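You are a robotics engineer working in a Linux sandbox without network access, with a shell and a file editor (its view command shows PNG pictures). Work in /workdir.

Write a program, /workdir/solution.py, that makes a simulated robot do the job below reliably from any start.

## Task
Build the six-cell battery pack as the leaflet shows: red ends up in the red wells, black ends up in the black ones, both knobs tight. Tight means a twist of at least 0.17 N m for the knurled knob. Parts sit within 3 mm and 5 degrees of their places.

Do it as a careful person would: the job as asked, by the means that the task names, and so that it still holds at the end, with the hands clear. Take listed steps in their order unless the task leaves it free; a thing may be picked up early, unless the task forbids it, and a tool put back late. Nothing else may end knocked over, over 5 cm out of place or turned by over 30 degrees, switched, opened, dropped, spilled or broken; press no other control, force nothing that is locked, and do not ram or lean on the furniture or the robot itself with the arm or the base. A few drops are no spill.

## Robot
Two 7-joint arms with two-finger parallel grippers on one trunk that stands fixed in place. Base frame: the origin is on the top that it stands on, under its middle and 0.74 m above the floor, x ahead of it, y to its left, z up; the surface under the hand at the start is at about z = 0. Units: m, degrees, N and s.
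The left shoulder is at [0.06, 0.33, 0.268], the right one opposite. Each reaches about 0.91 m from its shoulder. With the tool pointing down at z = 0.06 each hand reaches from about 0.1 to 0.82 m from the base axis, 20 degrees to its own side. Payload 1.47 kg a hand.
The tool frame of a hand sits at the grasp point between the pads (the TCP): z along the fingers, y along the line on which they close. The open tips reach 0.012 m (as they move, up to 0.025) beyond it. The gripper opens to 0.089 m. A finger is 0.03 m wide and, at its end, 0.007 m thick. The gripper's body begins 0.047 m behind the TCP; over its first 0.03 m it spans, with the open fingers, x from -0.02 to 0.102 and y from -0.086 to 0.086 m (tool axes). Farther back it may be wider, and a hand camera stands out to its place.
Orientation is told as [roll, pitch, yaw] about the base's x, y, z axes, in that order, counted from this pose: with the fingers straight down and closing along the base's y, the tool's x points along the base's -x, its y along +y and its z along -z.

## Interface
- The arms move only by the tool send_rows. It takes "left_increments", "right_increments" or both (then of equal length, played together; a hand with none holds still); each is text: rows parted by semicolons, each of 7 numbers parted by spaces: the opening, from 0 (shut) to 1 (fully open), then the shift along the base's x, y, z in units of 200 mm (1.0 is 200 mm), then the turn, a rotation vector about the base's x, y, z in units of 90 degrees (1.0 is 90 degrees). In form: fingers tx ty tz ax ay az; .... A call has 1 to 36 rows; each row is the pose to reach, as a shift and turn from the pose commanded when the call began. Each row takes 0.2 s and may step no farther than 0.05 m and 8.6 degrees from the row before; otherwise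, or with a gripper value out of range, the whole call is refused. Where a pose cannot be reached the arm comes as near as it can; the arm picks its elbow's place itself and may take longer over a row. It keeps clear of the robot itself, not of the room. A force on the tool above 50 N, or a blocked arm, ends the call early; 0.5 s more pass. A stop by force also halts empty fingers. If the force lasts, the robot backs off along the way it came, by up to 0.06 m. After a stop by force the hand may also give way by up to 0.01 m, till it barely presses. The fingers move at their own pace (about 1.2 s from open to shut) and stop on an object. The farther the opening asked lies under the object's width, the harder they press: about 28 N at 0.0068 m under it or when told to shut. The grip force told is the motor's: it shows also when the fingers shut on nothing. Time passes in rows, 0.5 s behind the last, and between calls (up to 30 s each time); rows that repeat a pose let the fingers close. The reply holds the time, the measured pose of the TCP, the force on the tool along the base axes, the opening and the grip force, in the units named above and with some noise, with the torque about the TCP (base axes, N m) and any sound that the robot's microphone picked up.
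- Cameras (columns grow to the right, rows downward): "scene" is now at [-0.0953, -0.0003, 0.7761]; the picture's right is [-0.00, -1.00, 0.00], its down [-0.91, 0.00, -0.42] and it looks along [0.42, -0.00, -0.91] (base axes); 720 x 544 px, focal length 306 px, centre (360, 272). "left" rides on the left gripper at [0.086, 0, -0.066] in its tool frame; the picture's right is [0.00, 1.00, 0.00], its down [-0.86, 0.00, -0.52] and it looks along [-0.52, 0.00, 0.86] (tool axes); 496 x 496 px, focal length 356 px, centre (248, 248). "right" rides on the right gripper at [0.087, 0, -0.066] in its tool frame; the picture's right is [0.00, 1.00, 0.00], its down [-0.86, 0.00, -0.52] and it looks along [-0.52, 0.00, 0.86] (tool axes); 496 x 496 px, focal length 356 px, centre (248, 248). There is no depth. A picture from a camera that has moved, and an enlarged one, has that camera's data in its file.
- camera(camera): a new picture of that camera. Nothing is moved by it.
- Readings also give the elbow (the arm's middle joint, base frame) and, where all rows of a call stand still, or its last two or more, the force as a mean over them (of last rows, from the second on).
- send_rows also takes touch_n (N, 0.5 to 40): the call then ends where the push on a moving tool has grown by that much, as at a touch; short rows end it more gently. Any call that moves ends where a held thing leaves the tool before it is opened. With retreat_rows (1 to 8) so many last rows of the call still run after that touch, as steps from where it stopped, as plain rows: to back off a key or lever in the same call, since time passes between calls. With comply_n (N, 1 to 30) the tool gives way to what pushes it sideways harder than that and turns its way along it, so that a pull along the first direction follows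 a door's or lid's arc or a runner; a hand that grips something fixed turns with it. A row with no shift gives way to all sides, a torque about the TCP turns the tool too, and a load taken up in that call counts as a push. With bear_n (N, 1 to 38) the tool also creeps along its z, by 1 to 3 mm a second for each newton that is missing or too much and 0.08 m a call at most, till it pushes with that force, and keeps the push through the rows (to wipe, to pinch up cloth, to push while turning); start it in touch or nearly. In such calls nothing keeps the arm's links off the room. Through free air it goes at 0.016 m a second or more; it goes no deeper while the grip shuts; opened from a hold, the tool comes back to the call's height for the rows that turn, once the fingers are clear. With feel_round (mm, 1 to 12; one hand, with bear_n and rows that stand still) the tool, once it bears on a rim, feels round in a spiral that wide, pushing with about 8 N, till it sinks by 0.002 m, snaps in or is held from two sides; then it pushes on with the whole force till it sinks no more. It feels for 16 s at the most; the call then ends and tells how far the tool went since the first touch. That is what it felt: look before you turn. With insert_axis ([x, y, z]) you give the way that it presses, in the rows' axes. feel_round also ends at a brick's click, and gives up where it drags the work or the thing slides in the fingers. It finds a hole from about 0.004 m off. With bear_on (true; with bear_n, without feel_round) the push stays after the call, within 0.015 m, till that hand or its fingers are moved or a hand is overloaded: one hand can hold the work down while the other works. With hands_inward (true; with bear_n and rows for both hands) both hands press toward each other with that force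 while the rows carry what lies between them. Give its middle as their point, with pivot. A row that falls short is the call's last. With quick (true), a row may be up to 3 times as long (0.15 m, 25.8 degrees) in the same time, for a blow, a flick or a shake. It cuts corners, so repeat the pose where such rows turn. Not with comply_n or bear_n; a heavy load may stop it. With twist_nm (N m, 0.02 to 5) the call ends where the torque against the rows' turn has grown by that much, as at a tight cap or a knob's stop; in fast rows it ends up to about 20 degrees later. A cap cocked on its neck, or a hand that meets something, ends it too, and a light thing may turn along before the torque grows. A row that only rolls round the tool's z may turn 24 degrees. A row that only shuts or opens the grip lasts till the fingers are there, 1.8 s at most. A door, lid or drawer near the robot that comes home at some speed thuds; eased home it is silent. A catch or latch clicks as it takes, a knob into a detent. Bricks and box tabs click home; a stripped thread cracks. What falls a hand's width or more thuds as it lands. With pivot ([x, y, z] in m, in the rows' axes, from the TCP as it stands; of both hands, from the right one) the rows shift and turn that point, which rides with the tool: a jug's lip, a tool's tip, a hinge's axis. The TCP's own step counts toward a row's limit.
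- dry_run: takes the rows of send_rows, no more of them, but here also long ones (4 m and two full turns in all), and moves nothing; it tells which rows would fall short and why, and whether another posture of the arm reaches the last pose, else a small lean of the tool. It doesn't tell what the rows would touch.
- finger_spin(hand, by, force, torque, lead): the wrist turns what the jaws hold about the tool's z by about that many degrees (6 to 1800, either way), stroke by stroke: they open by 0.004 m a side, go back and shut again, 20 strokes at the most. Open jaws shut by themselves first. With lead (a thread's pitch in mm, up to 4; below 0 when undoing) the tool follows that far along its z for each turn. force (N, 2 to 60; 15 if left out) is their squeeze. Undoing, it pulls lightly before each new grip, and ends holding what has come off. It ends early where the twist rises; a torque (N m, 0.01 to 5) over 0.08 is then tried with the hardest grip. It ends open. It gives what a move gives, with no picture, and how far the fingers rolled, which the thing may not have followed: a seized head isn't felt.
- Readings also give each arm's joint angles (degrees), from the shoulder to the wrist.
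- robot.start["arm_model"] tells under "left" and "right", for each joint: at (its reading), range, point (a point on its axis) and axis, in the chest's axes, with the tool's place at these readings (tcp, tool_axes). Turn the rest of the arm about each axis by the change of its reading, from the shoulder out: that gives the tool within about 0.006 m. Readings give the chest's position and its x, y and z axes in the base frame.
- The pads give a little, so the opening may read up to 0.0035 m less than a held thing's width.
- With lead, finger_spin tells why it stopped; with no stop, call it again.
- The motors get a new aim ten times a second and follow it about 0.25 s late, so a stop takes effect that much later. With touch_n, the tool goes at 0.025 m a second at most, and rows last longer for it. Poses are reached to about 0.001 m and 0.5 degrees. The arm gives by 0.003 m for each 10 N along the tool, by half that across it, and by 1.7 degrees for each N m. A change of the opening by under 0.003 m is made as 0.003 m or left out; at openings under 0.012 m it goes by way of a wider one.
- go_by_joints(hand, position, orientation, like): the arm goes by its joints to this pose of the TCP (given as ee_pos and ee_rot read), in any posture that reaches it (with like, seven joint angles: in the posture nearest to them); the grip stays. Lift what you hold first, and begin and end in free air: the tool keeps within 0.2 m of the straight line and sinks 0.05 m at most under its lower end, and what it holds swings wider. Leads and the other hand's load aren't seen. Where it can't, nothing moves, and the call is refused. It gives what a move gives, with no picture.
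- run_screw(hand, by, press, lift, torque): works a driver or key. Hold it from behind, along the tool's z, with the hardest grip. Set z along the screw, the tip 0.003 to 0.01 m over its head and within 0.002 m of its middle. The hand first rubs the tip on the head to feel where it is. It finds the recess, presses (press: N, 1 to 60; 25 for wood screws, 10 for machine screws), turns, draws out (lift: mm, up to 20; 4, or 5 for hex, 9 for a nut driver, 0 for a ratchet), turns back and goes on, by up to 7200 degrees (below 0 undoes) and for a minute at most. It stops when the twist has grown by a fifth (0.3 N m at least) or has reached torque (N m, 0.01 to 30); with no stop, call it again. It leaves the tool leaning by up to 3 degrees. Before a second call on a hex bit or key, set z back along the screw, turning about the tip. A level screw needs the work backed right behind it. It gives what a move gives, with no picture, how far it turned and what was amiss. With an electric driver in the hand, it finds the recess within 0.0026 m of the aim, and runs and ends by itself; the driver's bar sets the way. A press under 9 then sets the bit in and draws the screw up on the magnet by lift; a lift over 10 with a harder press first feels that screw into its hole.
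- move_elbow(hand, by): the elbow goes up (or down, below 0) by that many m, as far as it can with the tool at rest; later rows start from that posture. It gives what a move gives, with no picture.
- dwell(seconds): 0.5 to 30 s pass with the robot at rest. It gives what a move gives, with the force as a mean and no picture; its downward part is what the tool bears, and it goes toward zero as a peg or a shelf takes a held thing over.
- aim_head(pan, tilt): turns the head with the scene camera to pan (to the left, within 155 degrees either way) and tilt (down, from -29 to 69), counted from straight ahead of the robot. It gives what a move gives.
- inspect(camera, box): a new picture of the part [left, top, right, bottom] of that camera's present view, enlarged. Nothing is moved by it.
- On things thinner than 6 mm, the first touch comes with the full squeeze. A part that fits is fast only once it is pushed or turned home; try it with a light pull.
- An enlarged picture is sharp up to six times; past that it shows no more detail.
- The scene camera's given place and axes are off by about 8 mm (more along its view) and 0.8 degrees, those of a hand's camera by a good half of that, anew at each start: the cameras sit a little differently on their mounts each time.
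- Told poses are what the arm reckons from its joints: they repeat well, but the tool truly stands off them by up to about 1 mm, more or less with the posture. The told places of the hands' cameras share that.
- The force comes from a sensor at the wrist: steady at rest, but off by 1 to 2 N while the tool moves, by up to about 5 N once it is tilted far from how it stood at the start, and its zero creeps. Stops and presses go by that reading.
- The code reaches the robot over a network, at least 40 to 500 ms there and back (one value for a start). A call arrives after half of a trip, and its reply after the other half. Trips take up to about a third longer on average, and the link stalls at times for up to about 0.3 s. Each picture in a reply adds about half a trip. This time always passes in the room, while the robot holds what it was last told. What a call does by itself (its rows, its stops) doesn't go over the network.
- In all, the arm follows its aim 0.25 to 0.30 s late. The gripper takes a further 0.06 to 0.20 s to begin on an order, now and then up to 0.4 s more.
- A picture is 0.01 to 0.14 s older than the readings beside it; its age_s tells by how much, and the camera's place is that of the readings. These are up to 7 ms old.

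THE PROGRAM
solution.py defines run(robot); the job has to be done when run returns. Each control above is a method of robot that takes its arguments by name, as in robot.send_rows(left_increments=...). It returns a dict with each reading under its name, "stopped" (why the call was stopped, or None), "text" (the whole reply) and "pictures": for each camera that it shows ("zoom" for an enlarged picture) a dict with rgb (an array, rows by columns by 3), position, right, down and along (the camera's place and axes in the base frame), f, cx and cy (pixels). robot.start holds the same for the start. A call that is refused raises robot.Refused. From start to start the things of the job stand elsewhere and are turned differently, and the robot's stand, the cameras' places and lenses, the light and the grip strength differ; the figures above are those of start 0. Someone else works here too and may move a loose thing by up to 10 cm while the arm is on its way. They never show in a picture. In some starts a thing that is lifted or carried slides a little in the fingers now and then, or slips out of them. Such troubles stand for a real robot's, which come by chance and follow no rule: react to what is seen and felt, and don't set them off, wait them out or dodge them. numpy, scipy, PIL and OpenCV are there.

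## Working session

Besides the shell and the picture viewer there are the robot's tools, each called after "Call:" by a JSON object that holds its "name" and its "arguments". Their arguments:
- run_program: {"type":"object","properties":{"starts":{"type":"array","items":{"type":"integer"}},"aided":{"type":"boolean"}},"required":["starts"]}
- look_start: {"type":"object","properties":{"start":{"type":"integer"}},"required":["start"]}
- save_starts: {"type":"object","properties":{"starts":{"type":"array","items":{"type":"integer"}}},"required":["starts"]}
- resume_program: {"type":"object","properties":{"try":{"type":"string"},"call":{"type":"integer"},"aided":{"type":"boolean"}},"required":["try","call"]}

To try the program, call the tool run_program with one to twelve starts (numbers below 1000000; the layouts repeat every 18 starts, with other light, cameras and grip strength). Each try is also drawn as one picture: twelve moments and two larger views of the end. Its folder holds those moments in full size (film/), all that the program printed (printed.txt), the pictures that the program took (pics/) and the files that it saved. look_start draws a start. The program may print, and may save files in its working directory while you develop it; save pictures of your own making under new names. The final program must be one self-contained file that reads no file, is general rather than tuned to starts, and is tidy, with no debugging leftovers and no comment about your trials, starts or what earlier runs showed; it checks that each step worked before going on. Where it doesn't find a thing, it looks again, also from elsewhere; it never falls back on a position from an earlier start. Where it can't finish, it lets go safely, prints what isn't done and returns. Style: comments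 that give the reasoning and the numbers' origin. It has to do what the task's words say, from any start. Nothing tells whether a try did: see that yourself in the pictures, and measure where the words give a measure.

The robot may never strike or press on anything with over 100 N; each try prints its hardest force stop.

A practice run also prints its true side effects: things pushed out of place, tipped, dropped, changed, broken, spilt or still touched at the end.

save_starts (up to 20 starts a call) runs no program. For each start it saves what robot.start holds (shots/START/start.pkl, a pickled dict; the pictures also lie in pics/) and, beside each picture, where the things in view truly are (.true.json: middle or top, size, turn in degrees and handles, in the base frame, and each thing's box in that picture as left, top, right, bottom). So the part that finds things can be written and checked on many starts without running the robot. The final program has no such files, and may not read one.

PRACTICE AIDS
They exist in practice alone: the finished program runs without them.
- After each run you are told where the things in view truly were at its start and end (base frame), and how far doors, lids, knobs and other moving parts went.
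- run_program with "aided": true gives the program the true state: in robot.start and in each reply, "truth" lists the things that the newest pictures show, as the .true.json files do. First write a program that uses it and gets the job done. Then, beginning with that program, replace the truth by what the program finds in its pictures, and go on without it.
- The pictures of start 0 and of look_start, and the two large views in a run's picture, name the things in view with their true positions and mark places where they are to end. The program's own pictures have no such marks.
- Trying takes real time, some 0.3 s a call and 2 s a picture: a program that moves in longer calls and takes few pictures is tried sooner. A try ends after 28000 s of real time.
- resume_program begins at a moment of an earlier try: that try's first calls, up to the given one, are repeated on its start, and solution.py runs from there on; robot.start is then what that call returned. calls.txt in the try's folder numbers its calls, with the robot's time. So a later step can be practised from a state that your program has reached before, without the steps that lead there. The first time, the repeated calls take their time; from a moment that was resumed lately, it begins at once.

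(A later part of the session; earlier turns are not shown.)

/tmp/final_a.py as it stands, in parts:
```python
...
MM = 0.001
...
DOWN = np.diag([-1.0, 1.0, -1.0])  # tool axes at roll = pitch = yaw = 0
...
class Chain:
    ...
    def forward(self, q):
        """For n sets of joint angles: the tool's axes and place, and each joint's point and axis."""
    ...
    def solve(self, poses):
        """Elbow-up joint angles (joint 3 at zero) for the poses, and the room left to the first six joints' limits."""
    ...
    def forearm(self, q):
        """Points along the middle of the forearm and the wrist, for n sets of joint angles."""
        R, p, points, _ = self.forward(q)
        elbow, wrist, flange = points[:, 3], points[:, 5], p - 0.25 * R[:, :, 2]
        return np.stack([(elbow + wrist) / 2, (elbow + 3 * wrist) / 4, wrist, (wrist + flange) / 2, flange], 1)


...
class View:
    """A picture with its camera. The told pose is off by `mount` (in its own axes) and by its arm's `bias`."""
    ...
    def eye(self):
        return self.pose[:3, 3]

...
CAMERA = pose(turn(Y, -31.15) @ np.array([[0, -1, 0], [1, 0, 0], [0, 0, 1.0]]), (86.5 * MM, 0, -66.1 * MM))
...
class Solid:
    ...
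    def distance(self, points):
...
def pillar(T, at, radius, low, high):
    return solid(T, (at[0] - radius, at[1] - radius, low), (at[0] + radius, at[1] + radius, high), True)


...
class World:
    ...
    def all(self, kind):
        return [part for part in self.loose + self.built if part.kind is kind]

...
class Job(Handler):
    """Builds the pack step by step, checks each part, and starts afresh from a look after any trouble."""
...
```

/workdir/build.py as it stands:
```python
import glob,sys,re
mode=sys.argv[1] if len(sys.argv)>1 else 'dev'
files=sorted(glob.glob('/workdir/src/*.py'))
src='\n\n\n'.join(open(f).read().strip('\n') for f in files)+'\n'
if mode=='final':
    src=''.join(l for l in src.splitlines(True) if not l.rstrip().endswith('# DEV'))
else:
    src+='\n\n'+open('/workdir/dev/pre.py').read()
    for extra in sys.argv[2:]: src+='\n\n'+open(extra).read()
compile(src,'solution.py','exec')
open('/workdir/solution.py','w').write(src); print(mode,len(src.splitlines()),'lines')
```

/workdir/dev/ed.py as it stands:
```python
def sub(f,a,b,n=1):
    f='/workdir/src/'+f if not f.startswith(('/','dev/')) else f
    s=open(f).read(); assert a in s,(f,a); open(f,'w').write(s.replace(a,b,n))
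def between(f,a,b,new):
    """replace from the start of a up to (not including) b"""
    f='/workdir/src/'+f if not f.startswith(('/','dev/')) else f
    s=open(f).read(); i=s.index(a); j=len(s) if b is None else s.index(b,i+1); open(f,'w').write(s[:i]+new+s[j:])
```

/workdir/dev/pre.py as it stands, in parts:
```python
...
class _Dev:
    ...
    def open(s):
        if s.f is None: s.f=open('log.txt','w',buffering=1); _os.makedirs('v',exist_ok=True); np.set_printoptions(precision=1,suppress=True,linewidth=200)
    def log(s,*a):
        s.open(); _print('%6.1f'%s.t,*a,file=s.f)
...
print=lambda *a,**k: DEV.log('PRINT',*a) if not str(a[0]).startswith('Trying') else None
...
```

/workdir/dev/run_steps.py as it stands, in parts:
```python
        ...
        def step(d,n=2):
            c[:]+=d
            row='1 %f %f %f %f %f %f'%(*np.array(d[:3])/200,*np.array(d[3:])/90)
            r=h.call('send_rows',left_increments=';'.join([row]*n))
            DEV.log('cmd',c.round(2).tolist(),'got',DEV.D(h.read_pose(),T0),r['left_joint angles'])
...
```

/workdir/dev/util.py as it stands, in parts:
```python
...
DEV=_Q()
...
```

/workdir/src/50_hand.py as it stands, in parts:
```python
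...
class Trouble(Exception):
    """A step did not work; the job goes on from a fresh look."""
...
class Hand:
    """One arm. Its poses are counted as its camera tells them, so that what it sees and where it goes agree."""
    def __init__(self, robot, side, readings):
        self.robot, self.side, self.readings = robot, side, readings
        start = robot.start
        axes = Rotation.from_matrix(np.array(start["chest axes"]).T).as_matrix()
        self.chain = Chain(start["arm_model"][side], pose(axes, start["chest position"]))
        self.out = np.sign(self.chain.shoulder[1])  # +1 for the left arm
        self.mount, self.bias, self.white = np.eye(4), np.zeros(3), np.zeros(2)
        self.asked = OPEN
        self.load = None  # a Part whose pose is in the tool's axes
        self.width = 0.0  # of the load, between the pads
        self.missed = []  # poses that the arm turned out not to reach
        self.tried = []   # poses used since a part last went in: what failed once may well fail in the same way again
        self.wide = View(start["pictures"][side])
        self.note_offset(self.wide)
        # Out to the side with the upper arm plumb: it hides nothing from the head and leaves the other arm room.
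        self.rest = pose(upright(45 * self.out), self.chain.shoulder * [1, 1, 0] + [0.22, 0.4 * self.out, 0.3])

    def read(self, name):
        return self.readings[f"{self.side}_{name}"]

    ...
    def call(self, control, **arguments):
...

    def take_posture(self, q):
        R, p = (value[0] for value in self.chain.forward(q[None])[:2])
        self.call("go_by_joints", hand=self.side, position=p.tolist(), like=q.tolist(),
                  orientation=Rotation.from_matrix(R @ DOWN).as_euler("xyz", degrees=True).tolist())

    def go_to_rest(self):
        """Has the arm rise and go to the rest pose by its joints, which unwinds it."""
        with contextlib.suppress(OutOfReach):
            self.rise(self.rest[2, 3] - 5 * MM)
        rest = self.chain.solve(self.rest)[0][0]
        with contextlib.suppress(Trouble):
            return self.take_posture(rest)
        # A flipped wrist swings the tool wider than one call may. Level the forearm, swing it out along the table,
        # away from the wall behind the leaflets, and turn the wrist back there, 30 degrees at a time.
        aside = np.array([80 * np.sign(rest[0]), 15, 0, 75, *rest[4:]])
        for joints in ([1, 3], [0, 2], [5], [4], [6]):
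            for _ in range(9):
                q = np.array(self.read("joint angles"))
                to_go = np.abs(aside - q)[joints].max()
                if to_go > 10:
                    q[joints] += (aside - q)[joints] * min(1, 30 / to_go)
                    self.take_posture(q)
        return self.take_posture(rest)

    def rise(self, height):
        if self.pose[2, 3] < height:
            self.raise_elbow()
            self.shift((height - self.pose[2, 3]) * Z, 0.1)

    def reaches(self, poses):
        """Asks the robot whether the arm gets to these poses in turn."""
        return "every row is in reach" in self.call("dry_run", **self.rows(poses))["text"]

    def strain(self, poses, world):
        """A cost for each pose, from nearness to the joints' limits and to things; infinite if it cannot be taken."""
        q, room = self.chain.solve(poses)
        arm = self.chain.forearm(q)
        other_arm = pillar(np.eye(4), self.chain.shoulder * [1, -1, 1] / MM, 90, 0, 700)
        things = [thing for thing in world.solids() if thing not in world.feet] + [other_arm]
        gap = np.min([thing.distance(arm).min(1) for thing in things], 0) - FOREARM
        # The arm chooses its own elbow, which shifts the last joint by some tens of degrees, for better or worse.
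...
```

```bash
cd /workdir/dev; export OMP_NUM_THREADS=1; cat util.py | head -30; cat ed.py; python3 - <<'E'
from ed import *
between('50_hand.py','    def take_posture(self, q):','    def rise(self, height):','''    def take_posture(self, q):
        """Goes to these joint angles; returns False if the robot finds no way there."""
        R, p = (value[0] for value in self.chain.forward(q[None])[:2])
        try:
            reply = self.call("go_by_joints", hand=self.side, position=p.tolist(), like=q.tolist(),
                              orientation=Rotation.from_matrix(R @ DOWN).as_euler("xyz", degrees=True).tolist())
        except Trouble:
            return False
        if reply["stopped"]:
            raise Trouble(f"the {self.side} arm was stopped: {reply['stopped']}")
        return True

    def way_to(self, goal):
        """Postures 25 degrees apart that lead to that one: of many ways with one bend, the shortest clear one."""
        start = np.array(self.read("joint angles"), float)
        bends = (start + goal) / 2 + self.dice.normal(0, 45, (3000, 7))
        bends = np.clip(bends, self.chain.range[:, 0] + 15, self.chain.range[:, 1] - 15)
        ways = np.concatenate([np.linspace(start, bends, 12, axis=1), np.linspace(bends, goal, 12, axis=1)], 1)
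        q = ways.reshape(-1, 7)
        R, p = self.chain.forward(q)[:2]
        hand = np.stack([p, p - 0.12 * R[:, :, 2], p + R @ CAMERA[:3, 3]], 1)
        points = np.concatenate([hand, self.chain.forearm(q)], 1).reshape(*ways.shape[:2], -1, 3)
        # Over the parts, short of the leaflets and the wall behind them, and off the robot itself.
        room = np.min([points[..., 2] - 0.25, 0.5 - points[..., 0], points[..., 0] + 0.1]
                      + [thing.distance(points) - 0.08 for thing in self.body], 0)
        travel = np.linalg.norm(np.diff(points, axis=1), axis=-1)
        cost = (travel * np.maximum(0, -room[:, 1:])).sum((1, 2)) * 1e5 + np.abs(np.diff(ways, axis=1)).sum((1, 2))
        bend = bends[cost.argmin()]
        self.dbg = cost.min(), points[cost.argmin()], room[cost.argmin()]  # DEV
        return [q for a, b in ((start, bend), (bend, goal))
                for q in np.linspace(a, b, int(np.abs(b - a).max() / 25) + 2)[1:]]

    def go_to_rest(self):
        """Has the arm rise and go to the rest pose by its joints, which unwinds it."""
        with contextlib.suppress(OutOfReach):
            self.rise(self.rest[2, 3] - 5 * MM)
        rest = self.chain.solve(self.rest)[0][0]
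        # A wound-up arm swings the tool wider than one call may, and has to be led there step by step.
        for _ in range(4):
            if self.take_posture(rest) or all(map(self.take_posture, self.way_to(rest))):
                return
        raise Trouble(f"the {self.side} arm finds no way to its rest pose")

''')
sub('50_hand.py','''        self.wide = View(start["pictures"][side])
''','''        self.dice = np.random.default_rng(0)
        # The mast, both shoulders, and the upper arm on the other one.
        self.body = [pillar(np.eye(4), self.chain.shoulder * [1, y, 1] / MM, 90, 0, top)
                     for y, top in ((0, 900), (1, 335), (-1, 700))]
        self.wide = View(start["pictures"][side])
''')
E
cd ..; python3 build.py dev; cd dev; cat > t_way.py <<'E'
from plan import *
rb=R(); rb.start=pickle.load(open('/workdir/shots/0/start.pkl','rb'))
H={s[0]:Hand(rb,s,dict(rb.start)) for s in('left','right')}
print(H['l'].chain.range)
cases=[c for c in pickle.load(open('/tmp/wound.pkl','rb')) if c[2][5]<0 or abs(c[2][4])>90]
cases+=[('72b','l',[175,-48,-129,108,-112,-35,44],''),('72c','l',[79,-11,-96,101,-174,-83,-175],'')]
for name,s,q,p in cases:
    h=H[s]; h.readings[h.side+'_joint angles']=q
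    rest=h.chain.solve(h.rest)[0][0]
    for k in range(2):
        t=time.process_time(); way=h.way_to(rest); c,pts,room=h.dbg
        print(name,s,q,p,'n',len(way),'cost %.0f'%c,'xmax %.2f zmin %.2f zmax %.2f'%(pts[...,0].max(),pts[2:,:,2].min(),pts[...,2].max()),'room',np.round(room.min(1)[::2]*100).astype(int),'%.1fs'%(time.process_time()-t))
E
python3 t_way.py
```

```text
import glob,pickle,sys,time,json,os
sys.path.insert(0,'/workdir/dev')
from mont import mont
from scipy.optimize import least_squares
for _f in sorted(glob.glob('/workdir/src/*.py')):
    exec(compile(open(_f).read(),_f,'exec'))
np.set_printoptions(precision=3,suppress=True,linewidth=160)
def toolpose(r,h): return pose(Rotation.from_euler('xyz',r[h+'_ee_rot'],degrees=True).as_matrix()@DOWN,r[h+'_ee_pos'])
def draw(view,items,up=1,crop=None,found=True,reach=4):
    im=cv2.resize(view.rgb.astype(np.uint8),None,fx=up,fy=up,interpolation=cv2.INTER_CUBIC)
    for shape,T in items:
        p,n,q,w=edges(shape,T,view,reach,4)
        uv=view.project(apply(T,p))
        for a,b,ww in zip(uv,q,w):
            good=ww>0 and np.linalg.norm(a-b)<1.5
            x,y=((a+0.5)*up-0.5).round().astype(int)
            im[max(y,0):y+1+(up>1),max(x,0):x+1+(up>1)]=(0,255,0) if good else (255,0,255)
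    return im
def dimfit(make,x0,scale,views,rounds,verbose=True):
    """make(x)->list of (shape,T,view index list, mount). Free fit of any numbers."""
    x=np.array(x0,float); scale=np.array(scale,float)
    for reach in rounds:
        sets=[]
        for j,(shape,T,vi,mount) in enumerate(make(x)):
            for i in vi:
                v=views[i]; v.pose=v.told@mount
                p,n,q,w=edges(shape,T,v,reach,5)
                _,_,own=outline(shape,T,v,5)
                # express each point as a mix of two piece points
                idx=[]
def sub(f,a,b,n=1):
    f='/workdir/src/'+f if not f.startswith(('/','dev/')) else f
    s=open(f).read(); assert a in s,(f,a); open(f,'w').write(s.replace(a,b,n))
def between(f,a,b,new):
    """replace from the start of a up to (not including) b"""
    f='/workdir/src/'+f if not f.startswith(('/','dev/')) else f
    s=open(f).read(); i=s.index(a); j=len(s) if b is None else s.index(b,i+1); open(f,'w').write(s[:i]+new+s[j:])
dev 2490 lines
[[-175.  175.]
 [-116.  118.]
 [-175.  175.]
 [  -3.  181.]
 [-175.  175.]
 [ -95.  178.]
 [-175.  175.]]
021_start61 r [-51.0, -1.0, 130.0, 146.0, 57.0, -4.0, -31.0] ('226.0', '131.8', '147.2') n 9 cost 2562 xmax 0.48 zmin 0.22 zmax 0.89 room [-11  -3   2   5   5   8   8   9   3   2   5   9] 0.7s
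021_start61 r [-51.0, -1.0, 130.0, 146.0, 57.0, -4.0, -31.0] ('226.0', '131.8', '147.2') n 11 cost 2344 xmax 0.51 zmin 0.17 zmax 0.66 room [-11  -8  -2   3  -1   0   2   2   4   4   7   5] 0.6s
025_start72 l [59.0, -13.0, -68.0, 111.0, -176.0, -79.0, -174.0] ('338.3', '364.4', '306.7') n 11 cost 692 xmax 0.44 zmin 0.30 zmax 0.60 room [ 6  6  6  9 18 14  8 15 18 18 15  7] 0.6s
025_start72 l [59.0, -13.0, -68.0, 111.0, -176.0, -79.0, -174.0] ('338.3', '364.4', '306.7') n 9 cost 696 xmax 0.48 zmin 0.30 zmax 0.62 room [ 6  6  5  2  3  9 15 17 17 16 14  7] 0.6s
025_start76 l [-48.0, 30.0, -23.0, 67.0, -169.0, -85.0, 156.0] ('280.9', '731.1', '299.5') n 8 cost 614 xmax 0.43 zmin 0.30 zmax 0.63 room [ 5  6  7  9 11 11 11  7 10 15 17  8] 0.6s
025_start76 l [-48.0, 30.0, -23.0, 67.0, -169.0, -85.0, 156.0] ('280.9', '731.1', '299.5') n 10 cost 614 xmax 0.45 zmin 0.28 zmax 0.56 room [ 5  3  3  3  5  5  5  8 14 12  9  6] 0.6s
025_start78 r [82.0, -45.0, -104.0, 71.0, 137.0, -94.0, -166.0] ('279.7', '-730.2', '300.2') n 9 cost 782 xmax 0.39 zmin 0.30 zmax 0.77 room [ 5  6 10 16 13 11 10 12 16 13 11 10] 0.6s
025_start78 r [82.0, -45.0, -104.0, 71.0, 137.0, -94.0, -166.0] ('279.7', '-730.2', '300.2') n 9 cost 782 xmax 0.35 zmin 0.30 zmax 0.99 room [ 5 16 12  7  6 11 13 17 17 15 15  9] 0.6s
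025_start79 r [22.0, 37.0, 62.0, 118.0, 72.0, -6.0, -84.0] ('207.2', '272.4', '135.8') n 9 cost 1242 xmax 0.49 zmin 0.22 zmax 0.63 room [-11  -3   1   1   1   3   5   4   6   8   8   6] 0.6s
025_start79 r [22.0, 37.0, 62.0, 118.0, 72.0, -6.0, -84.0] ('207.2', '272.4', '135.8') n 12 cost 1232 xmax 0.48 zmin 0.29 zmax 0.83 room [-11   3   6   9   6   8   7   8   3   2   2   8] 0.6s
032_start72 l [175.0, -38.0, -127.0, 101.0, -121.0, -41.0, 66.0] ('336.8', '-175.8', '301.4') n 10 cost 819 xmax 0.50 zmin 0.30 zmax 0.90 room [ 4  1  0  0  4 13 18 18  9  2  1  9] 0.6s
032_start72 l [175.0, -38.0, -127.0, 101.0, -121.0, -41.0, 66.0] ('336.8', '-175.8', '301.4') n 11 cost 820 xmax 0.50 zmin 0.30 zmax 0.82 room [ 4  3  3  1  4 11 13  7  2  0  2  9] 0.6s
034_start76 r [-24.0, -24.0, 77.0, 166.0, -20.0, -2.0, -5.0] ('330.3', '-68.6', '72.8') n 10 cost 2026 xmax 0.45 zmin 0.25 zmax 0.97 room [-18   0   2   5  13  12  13  11  11   8   7  12] 0.6s
034_start76 r [-24.0, -24.0, 77.0, 166.0, -20.0, -2.0, -5.0] ('330.3', '-68.6', '72.8') n 8 cost 1924 xmax 0.49 zmin 0.25 zmax 1.06 room [-18   0   1   3   6   7   3  10  11   3   4  10] 0.6s
036_start86 r [129.0, 39.0, -149.0, 159.0, -101.0, -79.0, 63.0] ('318.4', '-150.0', '294.4') n 13 cost 765 xmax 0.48 zmin 0.29 zmax 0.56 room [ 3  4  2  5  6  7  7 10 11  9  5  4] 0.6s
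036_start86 r [129.0, 39.0, -149.0, 159.0, -101.0, -79.0, 63.0] ('318.4', '-150.0', '294.4') n 12 cost 765 xmax 0.47 zmin 0.26 zmax 0.57 room [ 3  4  3  6  8  9  6 10  7  2  1  3] 0.6s
039_start99 r [45.0, -8.0, 9.0, 160.0, 74.0, -16.0, -62.0] ('389.9', '-110.5', '124.8') n 10 cost 838 xmax 0.49 zmin 0.30 zmax 1.04 room [-12   0   0   9  14  17  19   1   3  11   2   6] 0.6s
039_start99 r [45.0, -8.0, 9.0, 160.0, 74.0, -16.0, -62.0] ('389.9', '-110.5', '124.8') n 10 cost 924 xmax 0.47 zmin 0.30 zmax 0.97 room [-12   3   6  10  13  12  10   6   3  10   3   7] 0.6s
045_start151 r [-83.0, -26.0, 160.0, 115.0, 143.0, 24.0, -143.0] ('189.1', '295.1', '126.4') n 10 cost 2041 xmax 0.48 zmin 0.30 zmax 0.88 room [-13  -2   3   2   6  15   6  17  12   9   9   8] 0.6s
045_start151 r [-83.0, -26.0, 160.0, 115.0, 143.0, 24.0, -143.0] ('189.1', '295.1', '126.4') n 11 cost 2087 xmax 0.48 zmin 0.30 zmax 1.03 room [-13  -5   0   2   4   1   0  11  18  15  13  13] 0.5s
72b l [175, -48, -129, 108, -112, -35, 44]  n 13 cost 803 xmax 0.50 zmin 0.30 zmax 0.87 room [-3  5  6  1  0  7 11 17 12 11  0  6] 0.5s
72b l [175, -48, -129, 108, -112, -35, 44]  n 13 cost 796 xmax 0.49 zmin 0.30 zmax 0.61 room [-3  2  1  2  6  8  8  6  5  7 11  8] 0.5s
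72c l [79, -11, -96, 101, -174, -83, -175]  n 11 cost 748 xmax 0.46 zmin 0.30 zmax 0.62 room [ 6  4  5  4  7 14 18 19 19 19 17  8] 0.5s
72c l [79, -11, -96, 101, -174, -83, -175]  n 12 cost 742 xmax 0.44 zmin 0.30 zmax 0.66 room [ 6  9 11 11 12 16 14 16 16 16 17  9] 0.6s
```

```bash
cd /workdir; sed -n 178,200p runs/045_start151/calls.txt | cut -c1-150; sed -n 170,192p runs/025_start72/calls.txt | cut -c1-150; grep -E "\.19[6-8] " runs/045_start151/log.txt | sed -E 's/\{[^}]*\}//' | cut -c1-500; cat build.py; grep -n "def call" -A22 dev/*.py | head -50
```

```text
178 363.8 s inspect
179 365.6 s move_elbow
180 367.5 s send_rows
181 369.1 s move_elbow
182 370.3 s send_rows
183 371.7 s move_elbow
184 372.9 s send_rows
185 374.2 s move_elbow
186 375.4 s send_rows
187 377.8 s move_elbow
188 379.0 s send_rows
189 380.4 s move_elbow
190 381.6 s send_rows
191 383.0 s move_elbow
192 384.2 s send_rows
193 387.8 s go_by_joints
194 389.2 s go_by_joints
195 391.8 s go_by_joints
196 394.0 s go_by_joints
197 395.4 s go_by_joints
198 397.0 s go_by_joints
199 398.5 s go_by_joints
200 400.0 s go_by_joints
170 299.6 s send_rows
171 301.2 s send_rows
172 302.8 s send_rows
173 302.8 s inspect
174 304.4 s move_elbow
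175 308.1 s send_rows
176 309.8 s move_elbow
177 311.9 s send_rows
178 313.0 s move_elbow
179 316.4 s send_rows
180 316.4 s inspect
181 317.5 s send_rows
182 318.4 s send_rows
183 319.4 s send_rows
184 320.3 s send_rows
185 321.2 s move_elbow
186 323.6 s send_rows
187 324.6 s move_elbow
188 327.5 s send_rows
189 328.8 s move_elbow
190 331.7 s send_rows
191 333.0 s move_elbow
192 336.0 s send_rows
 394.0     .196 r go_by_joints x1  (667.0 -262.7 803.6|y-142.7 t53.6) op 20.8 g 28 F [-11.6  -2.5  -4.1] M [ -1. -26.   7.] q [ -78   10   90   77  141   27 -138] e0.56 stopped (right hand): the force on the tool passed its limit at 55 N (the readings are from after the stop) stops so far: 1, the hardest at 55 N
 395.4     .197 r go_by_joints x1  (667.1 -269.5 803.2|y-144.5 t53.5) op 20.8 g 28 F [-8.4 -0.7 -3.1] M [  6. -17.  11.] q [ -80    8   89   78  140   30 -135] e0.56 stopped (right hand): the force on the tool passed its limit at 54 N (the readings are from after the stop) stops so far: 2, the hardest at 55 N
 397.0     .198 r go_by_joints x1  (667.3 -278.0 803.9|y-146.8 t53.8) op 20.8 g 28 F [-9.6 -0.3 -3.2] M [  1. -16.  12.] q [ -81    6   88   78  139   31 -132] e0.56 stopped (right hand): the force on the tool passed its limit at 61 N (the readings are from after the stop) stops so far: 3, the hardest at 61 N
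import glob,sys,re
mode=sys.argv[1] if len(sys.argv)>1 else 'dev'
files=sorted(glob.glob('/workdir/src/*.py'))
src='\n\n\n'.join(open(f).read().strip('\n') for f in files)+'\n'
if mode=='final':
    src=''.join(l for l in src.splitlines(True) if not l.rstrip().endswith('# DEV'))
else:
    src+='\n\n'+open('/workdir/dev/pre.py').read()
    for extra in sys.argv[2:]: src+='\n\n'+open(extra).read()
compile(src,'solution.py','exec')
open('/workdir/solution.py','w').write(src); print(mode,len(src.splitlines()),'lines')
dev/pre.py:9:    def call(s,hand,control,arguments,reply):
dev/pre.py-10-        s.n+=1
dev/pre.py-11-        if reply.get('truth'): s.truth=reply['truth']
dev/pre.py-12-        if hand.side+'_ee_pos' in reply:
dev/pre.py-13-            s.t=reply['time']; h=hand.side
dev/pre.py-14-            opts={k:v for k,v in arguments.items() if 'increments' not in k}
dev/pre.py-15-            rows=arguments.get(h+'_increments','').count(';')+1
dev/pre.py-16-            s.log('    .%d %s %s x%d'%(s.n,h[0],control,rows),opts or '',s.P(hand.pose),'op %.1f g %.0f F'%(hand.opening*1e3,hand.read('grasp_force')),hand.force,'M',np.array(hand.read('moment'))*100,'q',np.round(hand.read('joint angles')).astype(int),'e%.2f'%hand.read('elbow')[2],(reply['stopped'] or '').replace('the force on the tool changed by as much as was asked','TOUCH').split('; the commanded')[0],*[f'{k}: {v}' for k,v in reply.items() if not k.startswith(('left_','right_','left joints','right joints','chest','head','time','text','stopped','pictures','truth'))])
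dev/pre.py-17-        elif control=='dry_run' and 'every row' not in reply['text']: s.log('    .%d dry'%s.n,reply['text'][:300])
dev/pre.py-18-    def trouble(s,t):
dev/pre.py-19-        s.log("TROUBLE",t); s.nt=getattr(s,"nt",0)+1+4*isinstance(t,NotFound)
dev/pre.py-20-        if s.nt>getattr(s,"most",14): raise SystemExit
dev/pre.py-21-    def end(s,job): pass
dev/pre.py-22-    def guess(s,*a): pass
dev/pre.py-23-    def hole(s,r): s.log('hole %.2f'%r)
dev/pre.py-24-    def P(s,T):
dev/pre.py-25-        return '(%.1f %.1f %.1f|y%.1f t%.1f)'%(*T[:3,3]*1e3,heading(T[:3,0]),angle(T[:3,2],Z))
dev/pre.py-26-    def D(s,A,B):
dev/pre.py-27-        return 'd%s r%s'%(np.round((A[:3,3]-B[:3,3])*1e3,1),np.round(np.degrees(rotvec(A[:3,:3]@B[:3,:3].T)),1))
dev/pre.py-28-    def held(s,load,still,score,slid,better): s.log('held',s.D(still,load.pose),'%.2f'%score,'| loose',s.D(slid,load.pose),'%.2f'%better)
dev/pre.py-29-    def G(s,g,p):
dev/pre.py-30-        T=p.pose@g.tool; Q=g.target@g.tool
dev/pre.py-31-        ln=lambda T:'%+d/%+d'%(np.degrees(np.arcsin(T[2,0])),np.degrees(np.arcsin(T[2,1])))
```

```bash
cd /workdir; cat > dev/x_rest.py <<'E'
_init=Job.__init__
def _init2(self,robot):
    robot.start['pictures']={s:robot.camera(camera=s)['pictures'][s] for s in('left','right')}
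    _init(self,robot)
def _build(self):
    L,R=self.hands
    for h in self.hands: h.asked=h.opening
    R.asked=0
    DEV.log('CASE stuck'); R.go_to_rest()
    for h,q in ((L,[59,-13,-68,111,-170,-79,-170]),(R,[82,-45,-104,71,137,-90,-166]),(L,[170,-38,-127,101,-121,-41,66]),(R,[129,39,-149,159,-101,-79,63]),(L,[-48,30,-23,67,-169,-85,156])):
        DEV.log('CASE wind',h.side,q)
        try:
            ok=all(map(h.take_posture,h.way_to(np.array(q,float))))
            DEV.log('CASE back',ok); h.go_to_rest(); DEV.log('CASE done')
        except Trouble as t: DEV.log('CASE TROUBLE',t)
    raise SystemExit
Job.__init__=_init2; Job.build=_build
E
python3 build.py dev dev/x_rest.py
```

```text
dev 2509 lines
```

Call:
{"name": "resume_program", "arguments": {"try": "045_start151", "call": 180}}

```text
start 151: the program ran to its end; ended at 555 s after 98 calls; force stops 0; side effects: dp cell1 is still touched; picture: runs/046_start151/film.png
truly, at the start (base frame, m): round cell middle [0.256, 0.181, 0.047], turned 35.0 degrees; round cell middle [0.189, 0.315, 0.01], turned 0.0 degrees; round cell middle [0.285, 0.115, 0.047], turned 10.0 degrees; round cell middle [0.355, 0.21, 0.047], turned 60.0 degrees; round cell middle [0.355, 0.15, 0.047], turned 110.0 degrees; round cell middle [0.377, -0.01, 0.047], turned 138.0 degrees; cell grid middle [0.38, -0.182, 0.019], turned -85.0 degrees; contact bridge middle [0.165, -0.16, 0.011], turned -6.0 degrees; contact bridge middle [0.239, -0.297, 0.018], turned -39.0 degrees; contact bridge middle [0.393, -0.304, 0.018], turned -19.0 degrees; pack cover middle [0.25, -0.18, 0.025], turned -90.0 degrees; knurled knob middle [0.14, 0.232, 0.007], turned -110.0 degrees; knurled knob middle [0.247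, 0.102, 0.019], turned 6.0 degrees; pack leaflet middle [0.553, 0.006, 0.133], turned -93.0 degrees; cell carrier middle [0.27, -0.023, 0.063], turned -90.0 degrees; pack kit board middle [0.3, -0.03, 0.017], turned -90.0 degrees
truly, at the end (base frame, m): round cell middle [0.283, -0.03, 0.051], turned 5.0 degrees; round cell middle [0.275, -0.726, 0.269], turned -167.0 degrees; round cell middle [0.285, 0.115, 0.047], turned 10.0 degrees; round cell middle [0.355, 0.21, 0.047], turned 60.0 degrees; round cell middle [0.355, 0.15, 0.047], turned 110.0 degrees; round cell middle [0.258, -0.005, 0.051], turned 138.0 degrees; cell grid middle [0.38, -0.182, 0.019], turned -85.0 degrees; contact bridge middle [0.165, -0.16, 0.011], turned -6.0 degrees; contact bridge middle [0.239, -0.297, 0.018], turned -39.0 degrees; contact bridge middle [0.393, -0.304, 0.018], turned -19.0 degrees; pack cover middle [0.25, -0.18, 0.025], turned -90.0 degrees; knurled knob middle [0.14, 0.232, 0.007], turned -110.0 degrees; knurled knob middle [0.247, 0.102, 0.019], turned 6.0 degrees; ball bearing middle [0.245, -0.66, 0.023], turned -90.0 degrees; brass spacer middle [0.34, -0.66, 0.024], turned -90.0 degrees; yellow plug middle [0.282, 0.72, 0.006], turned -180.0 degrees
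```

```bash
cd /workdir; sed -E 's/\{[^}]*\}//' runs/046_start151/log.txt | sed -E 's/op [0-9.]+ g [0-9]+ //; s/M \[[^]]*\]//' | cut -c1-170
```

```text
   0.0 CASE stuck
 370.5     .1 r move_elbow x1  (190.1 295.3 125.6|y89.9 t120.6) F [ 1.3 -0.9 -1.8]  q [ -82  -26  159  115  143   24 -143] e0.51  right hand out of reach, approached as f
 371.7     .2 r send_rows x10  (190.3 295.2 126.3|y89.9 t120.6) F [ 0.9 -0.9 -1.9]  q [ -82  -26  159  115  143   24 -143] e0.51  right hand out of reach, approached as f
 375.4     .3 r go_by_joints x1  (323.7 331.9 352.7|y161.8 t92.0) F [ 1.1 -1.4 -2.3]  q [ -74  -24  130  107  139   48 -137] e0.52 
 377.1     .4 r go_by_joints x1  (399.8 254.0 578.1|y-134.4 t71.3) F [ 1.3 -1.8 -2.1]  q [ -78  -16  117   98  132   68 -136] e0.54 
 378.8     .5 r go_by_joints x1  (406.8 110.7 738.0|y-135.2 t64.4) F [ 0.9 -2.1 -2.2]  q [ -72  -12   92   89  128   90 -132] e0.55 
 380.4     .6 r go_by_joints x1  (367.6 -43.1 810.5|y-139.8 t72.0) F [ 0.  -1.9 -2.1]  q [ -72   -8   72   80  123  112 -128] e0.56 
 382.9     .7 r go_by_joints x1  (313.1 -177.2 806.2|y-147.5 t87.1) F [ 0.3 -2.1 -1.8]  q [ -73   -4   53   72  119  134 -124] e0.56 
 384.6     .8 r go_by_joints x1  (256.1 -290.7 754.6|y-158.6 t104.5) F [ 0.8 -1.4 -2.5]  q [ -79    2   41   63  112  156 -121] e0.56 
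 386.4     .9 r go_by_joints x1  (373.4 -322.1 697.1|y156.4 t102.7) F [ 1.3 -1.5 -2.1]  q [ -78    0   36   72   90  140 -100] e0.56 
 388.1     .10 r go_by_joints x1  (445.5 -406.6 586.8|y40.0 t113.7) F [ 1.3 -0.6 -1.4]  q [-79  -1  31  82  68 124 -79] e0.56 
 389.9     .11 r go_by_joints x1  (443.7 -520.2 461.7|y2.7 t133.0) F [ 1.4 -0.2 -1.4]  q [-80  -2  28  91  46 107 -58] e0.56 
 391.5     .12 r go_by_joints x1  (376.3 -634.5 359.1|y-22.1 t156.0) F [ 1.   0.  -0.7]  q [-64  -3   7 101  23  91 -37] e0.56 
 394.0     .13 r go_by_joints x1  (281.1 -729.5 300.5|y-45.0 t179.9) F [ 0.4  0.3 -0.6]  q [-66  -4   5 110   0  75 -16] e0.56 
 394.0 CASE wind left [59, -13, -68, 111, -170, -79, -170]
 396.3     .14 l go_by_joints x1  (196.3 817.8 344.9|y27.5 t156.1) F [ 0.2  0.1 -0.4]  q [-49  -6 -16 110 -24  65 -30] e0.56 
 398.0     .15 l go_by_joints x1  (131.3 881.8 414.9|y12.8 t133.4) F [ 0.3  0.1 -0.4]  q [-45  -8 -25 109 -48  56 -45] e0.56 
 399.7     .16 l go_by_joints x1  (91.6 920.7 489.3|y2.9 t113.1) F [ 0.3  0.3 -0.3]  q [-48  -9 -26 109 -72  46 -60] e0.56 
 402.2     .17 l go_by_joints x1  (73.5 938.3 545.3|y-8.3 t96.9) F [ 0.4  0.3 -0.1]  q [-44 -11 -34 109 -97  36 -73] e0.56 
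 403.9     .18 l go_by_joints x1  (64.8 941.7 570.5|y-171.6 t87.0) F [ 0.2 -0.1 -0.1]  q [ -43  -13  -39  108 -121   28  -88] e0.56 
 405.5     .19 l go_by_joints x1  (48.5 937.7 563.1|y-176.6 t84.2) F [ 0.6  0.2 -0.4]  q [ -41  -15  -45  108 -146   18 -102] e0.56 
 408.0     .20 l go_by_joints x1  (257.6 881.3 482.0|y160.6 t99.7) F [ 0.2  0.7 -0.1]  q [ -22  -14  -49  108 -151   -1 -114] e0.56 
 410.4     .21 l go_by_joints x1  (400.2 744.1 408.2|y130.0 t116.7) F [ 0.2  0.2 -0.2]  q [  -2  -14  -54  109 -155  -21 -129] e0.56 
 412.0     .22 l go_by_joints x1  (451.4 575.6 349.8|y93.7 t134.3) F [-0.1 -0.1 -0.2]  q [  17  -13  -58  110 -159  -40 -144] e0.56 
 413.6     .23 l go_by_joints x1  (420.5 429.1 317.9|y55.5 t150.1) F [ 0.   0.  -0.1]  q [  36  -13  -62  110 -164  -60 -157] e0.56 
 416.0     .24 l go_by_joints x1  (342.6 337.5 317.2|y18.5 t157.8) F [ 0.3  0.1 -0.4]  q [  57  -12  -67  111 -169  -79 -171] e0.56 
 416.0 CASE back True
 420.8     .25 l go_by_joints x1  (279.6 729.9 299.4|y45.2 t179.9) F [-0.1  0.1  0. ]  q [-55  -4  -6 110  -1  75 -15] e0.56 
 420.8 CASE done
 420.8 CASE wind right [82, -45, -104, 71, 137, -90, -166]
 423.9     .26 r go_by_joints x1  (348.0 -733.7 419.1|y-20.4 t160.6) F [ 0.3  0.8 -0.4]  q [-55 -10  -2 102   6  69 -37] e0.57 
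 425.6     .27 r go_by_joints x1  (388.0 -710.0 553.7|y10.2 t140.4) F [ 0.5  1.  -0.3]  q [-49 -16  -5  96  14  63 -59] e0.56 
 427.3     .28 r go_by_joints x1  (387.7 -666.9 695.2|y43.4 t120.3) F [1.4 0.7 0.3]  q [-38 -22 -12  89  20  58 -81] e0.56 
 429.7     .29 r go_by_joints x1  (341.6 -617.9 826.4|y65.7 t100.1) F [ 1.8  1.2 -0.2]  q [ -28  -28  -18   82   26   52 -102] e0.55 
 431.5     .30 r go_by_joints x1  (248.4 -581.1 934.5|y73.9 t80.2) F [ 1.5  0.7 -0.4]  q [ -18  -34  -24   76   33   46 -123] e0.54 
 433.1     .31 r go_by_joints x1  (163.0 -684.3 974.2|y77.2 t56.5) F [ 1.2  0.5 -0.7]  q [  -1  -36  -37   75   49   23 -130] e0.53 
 435.6     .32 r go_by_joints x1  (111.4 -831.9 906.5|y80.2 t53.5) F [ 0.6  0.1 -0.6]  q [  16  -39  -50   75   64   -1 -136] e0.52 
 437.4     .33 r go_by_joints x1  (130.0 -947.4 742.6|y75.7 t74.9) F [ 0.6  0.4 -0.9]  q [  30  -37  -65   74   88  -20 -144] e0.51 
 439.1     .34 r go_by_joints x1  (199.0 -964.5 540.9|y-52.5 t106.5) F [-0.4  0.8  0.1]  q [  48  -40  -78   73  103  -44 -151] e0.50 
 440.8     .35 r go_by_joints x1  (265.0 -877.7 375.0|y-56.7 t141.3) F [ 0.2  0.6 -0.4]  q [  65  -46  -87   73  116  -69 -157] e0.47 
 442.5     .36 r go_by_joints x1  (293.2 -738.1 294.6|y-45.3 t175.9) F [ 0.1  0.2 -0.8]  q [  80  -48  -98   72  133  -92 -163] e0.46 
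 442.5 CASE back True
 444.1     .37 r move_elbow x1  (293.9 -738.2 294.6|y-45.1 t176.0) F [ 0.4  0.3 -0.3]  q [  88  -37 -123   70  151  -85 -175] e0.49  right hand out of reach, approached a
 445.6     .38 r send_rows x2  (293.8 -738.4 294.5|y-45.2 t176.0) F [ 0.2  0.2 -0.5]  q [  88  -37 -123   69  151  -85 -175] e0.49 
 448.5     .39 r go_by_joints x1  (194.1 -886.5 385.8|y-71.5 t142.4) F [-0.2  0.6  0.1]  q [  68  -33 -107   71  123  -69 -149] e0.51 
 450.2     .40 r go_by_joints x1  (83.6 -963.2 549.4|y-94.2 t109.2) F [-0.8  0.1  0.5]  q [  54  -23 -107   70  109  -47 -129] e0.53 
 451.9     .41 r go_by_joints x1  (24.8 -954.0 728.2|y112.1 t81.3) F [-0.5  0.  -0.5]  q [  34  -18  -93   72   83  -30 -103] e0.55 
 455.3     .42 r go_by_joints x1  (98.3 -929.9 755.7|y147.7 t77.8) F [ 0.   0.2 -0.4]  q [ 14 -14 -74  79  80 -20 -83] e0.56 
 457.1     .43 r go_by_joints x1  (188.8 -914.3 743.0|y175.7 t79.5) F [ 0.2  0.5 -0.6]  q [ -2 -10 -58  84  82 -10 -70] e0.56 
 459.5     .44 r go_by_joints x1  (279.3 -911.7 683.2|y-155.7 t86.5) F [ 0.5  0.6 -0.5]  q [-21  -5 -39  90  82   0 -52] e0.56 
 461.9     .45 r go_by_joints x1  (362.9 -882.8 628.3|y-112.4 t98.9) F [ 0.5  1.3 -0.1]  q [-31  -5 -30  96  62  19 -44] e0.56 
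 463.5     .46 r go_by_joints x1  (405.4 -837.0 517.5|y-63.5 t121.6) F [1.8 1.9 0. ]  q [-43  -5 -18 100  41  37 -34] e0.56 
 465.1     .47 r go_by_joints x1  (374.9 -783.2 393.1|y-46.8 t149.4) F [ 0.6  1.1 -0.6]  q [-44  -5 -17 105  20  56 -25] e0.56 
 466.8     .48 r go_by_joints x1  (280.8 -729.2 300.9|y-45.0 t179.8) F [ 0.6  0.2 -0.4]  q [-57  -5  -4 110   0  74 -16] e0.56 
 466.8 CASE done
 466.8 CASE wind left [170, -38, -127, 101, -121, -41, 66]
 469.2     .49 l go_by_joints x1  (323.3 648.4 294.2|y29.5 t160.8) F [-0.2  0.6 -0.1]  q [-30 -15  -9 124 -23  71  -2] e0.56 
 470.9     .50 l go_by_joints x1  (369.0 570.6 293.0|y9.0 t143.7) F [0.  0.4 0.2]  q [ -6 -26 -12 138 -45  68  11] e0.55 
 472.6     .51 l go_by_joints x1  (417.1 466.0 288.6|y-18.0 t128.4) F [0.5 0.2 0.1]  q [ 19 -37 -14 152 -67  64  24] e0.53 
 474.3     .52 l go_by_joints x1  (429.9 317.8 275.4|y-51.6 t115.7) F [0.3 0.1 0.1]  q [ 41 -48 -16 166 -89  59  37] e0.50 
 475.9     .53 l go_by_joints x1  (470.0 192.7 308.0|y-65.9 t121.0) F [-0.4  0.1  0. ]  q [ 62 -45 -34 155 -94  42  43] e0.51 
 477.7     .54 l go_by_joints x1  (484.8 90.4 336.0|y-74.4 t119.5) F [ 0.1  0.6 -0.1]  q [  83  -42  -53  144 -100   24   48] e0.51 
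 479.4     .55 l go_by_joints x1  (483.7 6.3 347.6|y-78.3 t115.2) F [ 0.1 -0.1 -0.2]  q [ 107  -43  -72  134 -105   10   52] e0.49 
 481.0     .56 l go_by_joints x1  (466.0 -62.3 339.7|y-80.3 t111.0) F [-0.4  0.2 -0.5]  q [ 128  -41  -91  122 -115   -8   62] e0.49 
 482.6     .57 l go_by_joints x1  (429.0 -115.3 319.9|y-87.1 t109.3) F [-0.3  0.1  0. ]  q [ 149  -40 -109  112 -115  -24   61] e0.48 
 484.2     .58 l go_by_joints x1  (375.9 -146.9 300.3|y-100.3 t110.6) F [-0.1  0.3 -0.3]  q [ 169  -39 -126  101 -123  -40   67] e0.48 
 484.2 CASE back True
 491.2     .59 l go_by_joints x1  (279.1 730.5 299.2|y45.0 t179.9) F [0.1 0.2 0.1]  q [-53  -4  -8 110  -1  75 -16] e0.56 
 491.2 CASE done
 491.2 CASE wind right [129, 39, -149, 159, -101, -79, 63]
 494.2     .60 r go_by_joints x1  (185.7 -863.7 259.3|y-48.1 t160.3) F [-0.3  0.1 -0.4]  q [-46   4 -26 112 -15  51 -15] e0.56 
 495.9     .61 r go_by_joints x1  (100.5 -947.7 263.0|y-39.7 t139.4) F [-1.  -0.1 -0.2]  q [-36  13 -49 114 -31  27 -14] e0.55 
 497.6     .62 r go_by_joints x1  (60.1 -983.8 307.0|y-24.9 t121.8) F [-0.4 -0.3 -0.5]  q [-24  23 -72 116 -45   3 -13] e0.53 
 500.1     .63 r go_by_joints x1  (66.6 -969.5 370.6|y-8.3 t111.5) F [-0.5 -0.3  0. ]  q [-14  30 -94 119 -57 -19 -18] e0.52 
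 501.8     .64 r go_by_joints x1  (254.0 -894.2 350.6|y11.0 t114.7) F [0.3 0.5 0.1]  q [  11   31 -104  126  -66  -28   -3] e0.53 
 503.5     .65 r go_by_joints x1  (393.6 -764.4 331.6|y28.8 t118.9) F [0.5 0.7 0.1]  q [  34   33 -113  132  -74  -39   12] e0.52 
 505.1     .66 r go_by_joints x1  (472.8 -597.6 315.3|y43.9 t122.8) F [ 1.1  0.7 -0.3]  q [  57   36 -122  138  -81  -50   26] e0.52 
 506.9     .67 r go_by_joints x1  (483.8 -421.3 302.7|y55.1 t125.5) F [ 1.2  0.8 -0.6]  q [  80   38 -130  145  -87  -61   38] e0.52 
 508.6     .68 r go_by_joints x1  (427.2 -262.9 296.6|y59.4 t126.0) F [ 1.8  0.6 -1.2]  q [ 102   40 -138  152  -93  -72   50] e0.52 
 510.4     .69 r go_by_joints x1  (318.5 -147.2 296.9|y52.4 t123.9) F [ 1.4 -0.7 -1.5]  q [ 125   41 -146  159 -100  -82   62] e0.52 
 510.4 CASE back True
 513.3     .70 r go_by_joints x1  (381.4 -218.3 278.7|y34.9 t122.6) F [ 1.5  0.  -1.3]  q [ 100   38 -132  159  -92  -84   57] e0.52 
 514.8     .71 r go_by_joints x1  (420.9 -306.8 265.5|y16.9 t119.7) F [ 1.5  0.4 -1. ]  q [  85   26 -128  158  -89  -77   52] e0.54 
 516.6     .72 r go_by_joints x1  (434.3 -405.6 261.5|y-2.4 t115.1) F [ 1.8  0.9 -0.8]  q [  56   26 -111  158  -80  -81   46] e0.54 
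 519.0     .73 r go_by_joints x1  (420.1 -506.7 265.4|y-22.4 t109.8) F [ 1.8  1.  -0.4]  q [  34   19 -100  158  -74  -80   40] e0.55 
 520.7     .74 r go_by_joints x1  (376.5 -605.1 281.0|y-45.7 t103.8) F [ 1.3  1.3 -0.2]  q [ 11  12 -88 157 -68 -78  34] e0.55 
 522.4     .75 r go_by_joints x1  (301.9 -690.2 306.3|y-73.3 t97.3) F [ 1.3  1.2 -0.4]  q [-11   9 -78 157 -60 -79  30] e0.56 
 524.0     .76 r go_by_joints x1  (302.4 -768.9 275.1|y-32.9 t108.3) F [0.7 1.  0.9]  q [-21   6 -64 150 -52 -57  23] e0.56 
 525.7     .77 r go_by_joints x1  (286.5 -834.0 257.5|y-30.7 t117.8) F [ 0.6  1.  -0.4]  q [-26   6 -54 144 -42 -36  16] e0.56 
 527.3     .78 r go_by_joints x1  (265.8 -872.2 250.6|y-37.3 t127.8) F [ 0.3  0.9 -0.1]  q [-31   4 -45 137 -34 -14  10] e0.56 
 529.0     .79 r go_by_joints x1  (248.7 -881.8 250.4|y-44.8 t138.4) F [-0.3  0.4 -0.2]  q [-31   2 -42 130 -25   8   3] e0.56 
 531.5     .80 r go_by_joints x1  (244.8 -859.5 255.7|y-49.7 t150.9) F [0.1 0.2 0.2]  q [-29   0 -40 124 -17  30  -3] e0.56 
 533.3     .81 r go_by_joints x1  (258.2 -806.6 271.2|y-50.1 t165.2) F [ 0.3  0.3 -0.5]  q [-54  -2 -11 116  -8  53 -10] e0.56 
 534.9     .82 r go_by_joints x1  (280.6 -729.6 300.3|y-45.2 t179.8) F [ 0.4 -0.5 -0.8]  q [-51  -5 -10 110  -1  74 -15] e0.56 
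 534.9 CASE done
 534.9 CASE wind left [-48, 30, -23, 67, -169, -85, 156]
 537.3     .83 l go_by_joints x1  (261.6 857.5 394.5|y59.1 t149.5) F [0.  0.5 0.2]  q [-54  -2  -9 103 -21  56   8] e0.56 
 539.0     .84 l go_by_joints x1  (270.9 928.4 523.9|y60.8 t120.9) F [0.1 0.6 0. ]  q [-55  -1 -10  96 -42  36  32] e0.56 
 540.7     .85 l go_by_joints x1  (310.7 934.7 639.8|y40.9 t97.7) F [ 0.5  0.9 -0.2]  q [-56   0 -12  89 -62  18  56] e0.56 
 542.4     .86 l go_by_joints x1  (363.6 897.9 702.7|y-86.7 t84.1) F [0.3 0.7 0.3]  q [-56   2 -13  82 -83  -1  80] e0.56 
 544.1     .87 l go_by_joints x1  (402.1 846.7 698.3|y-104.0 t84.7) F [-0.6  0.3  0.3]  q [ -53    4  -19   75 -104  -21  106] e0.56 
 545.8     .88 l go_by_joints x1  (440.3 820.8 525.6|y28.3 t110.5) F [ 0.1  0.3 -0.6]  q [ -48   12  -24   73 -124  -42  121] e0.54 
 547.4     .89 l go_by_joints x1  (387.5 778.4 371.5|y35.7 t143.6) F [0.  0.  0.5]  q [ -50   21  -21   70 -148  -63  139] e0.52 
 549.0     .90 l go_by_joints x1  (279.9 733.8 296.8|y44.9 t179.4) F [0. 0. 0.]  q [ -46   30  -27   67 -167  -85  154] e0.50 
 549.0 CASE back True
 554.6     .91 l go_by_joints x1  (279.2 730.1 299.1|y44.8 t179.7) F [0.1 0.3 0.2]  q [-50  -5 -11 110  -1  74 -16] e0.56 
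 554.6 CASE done
 554.6 ABORT
 554.6 END cpu 7 real 912
```

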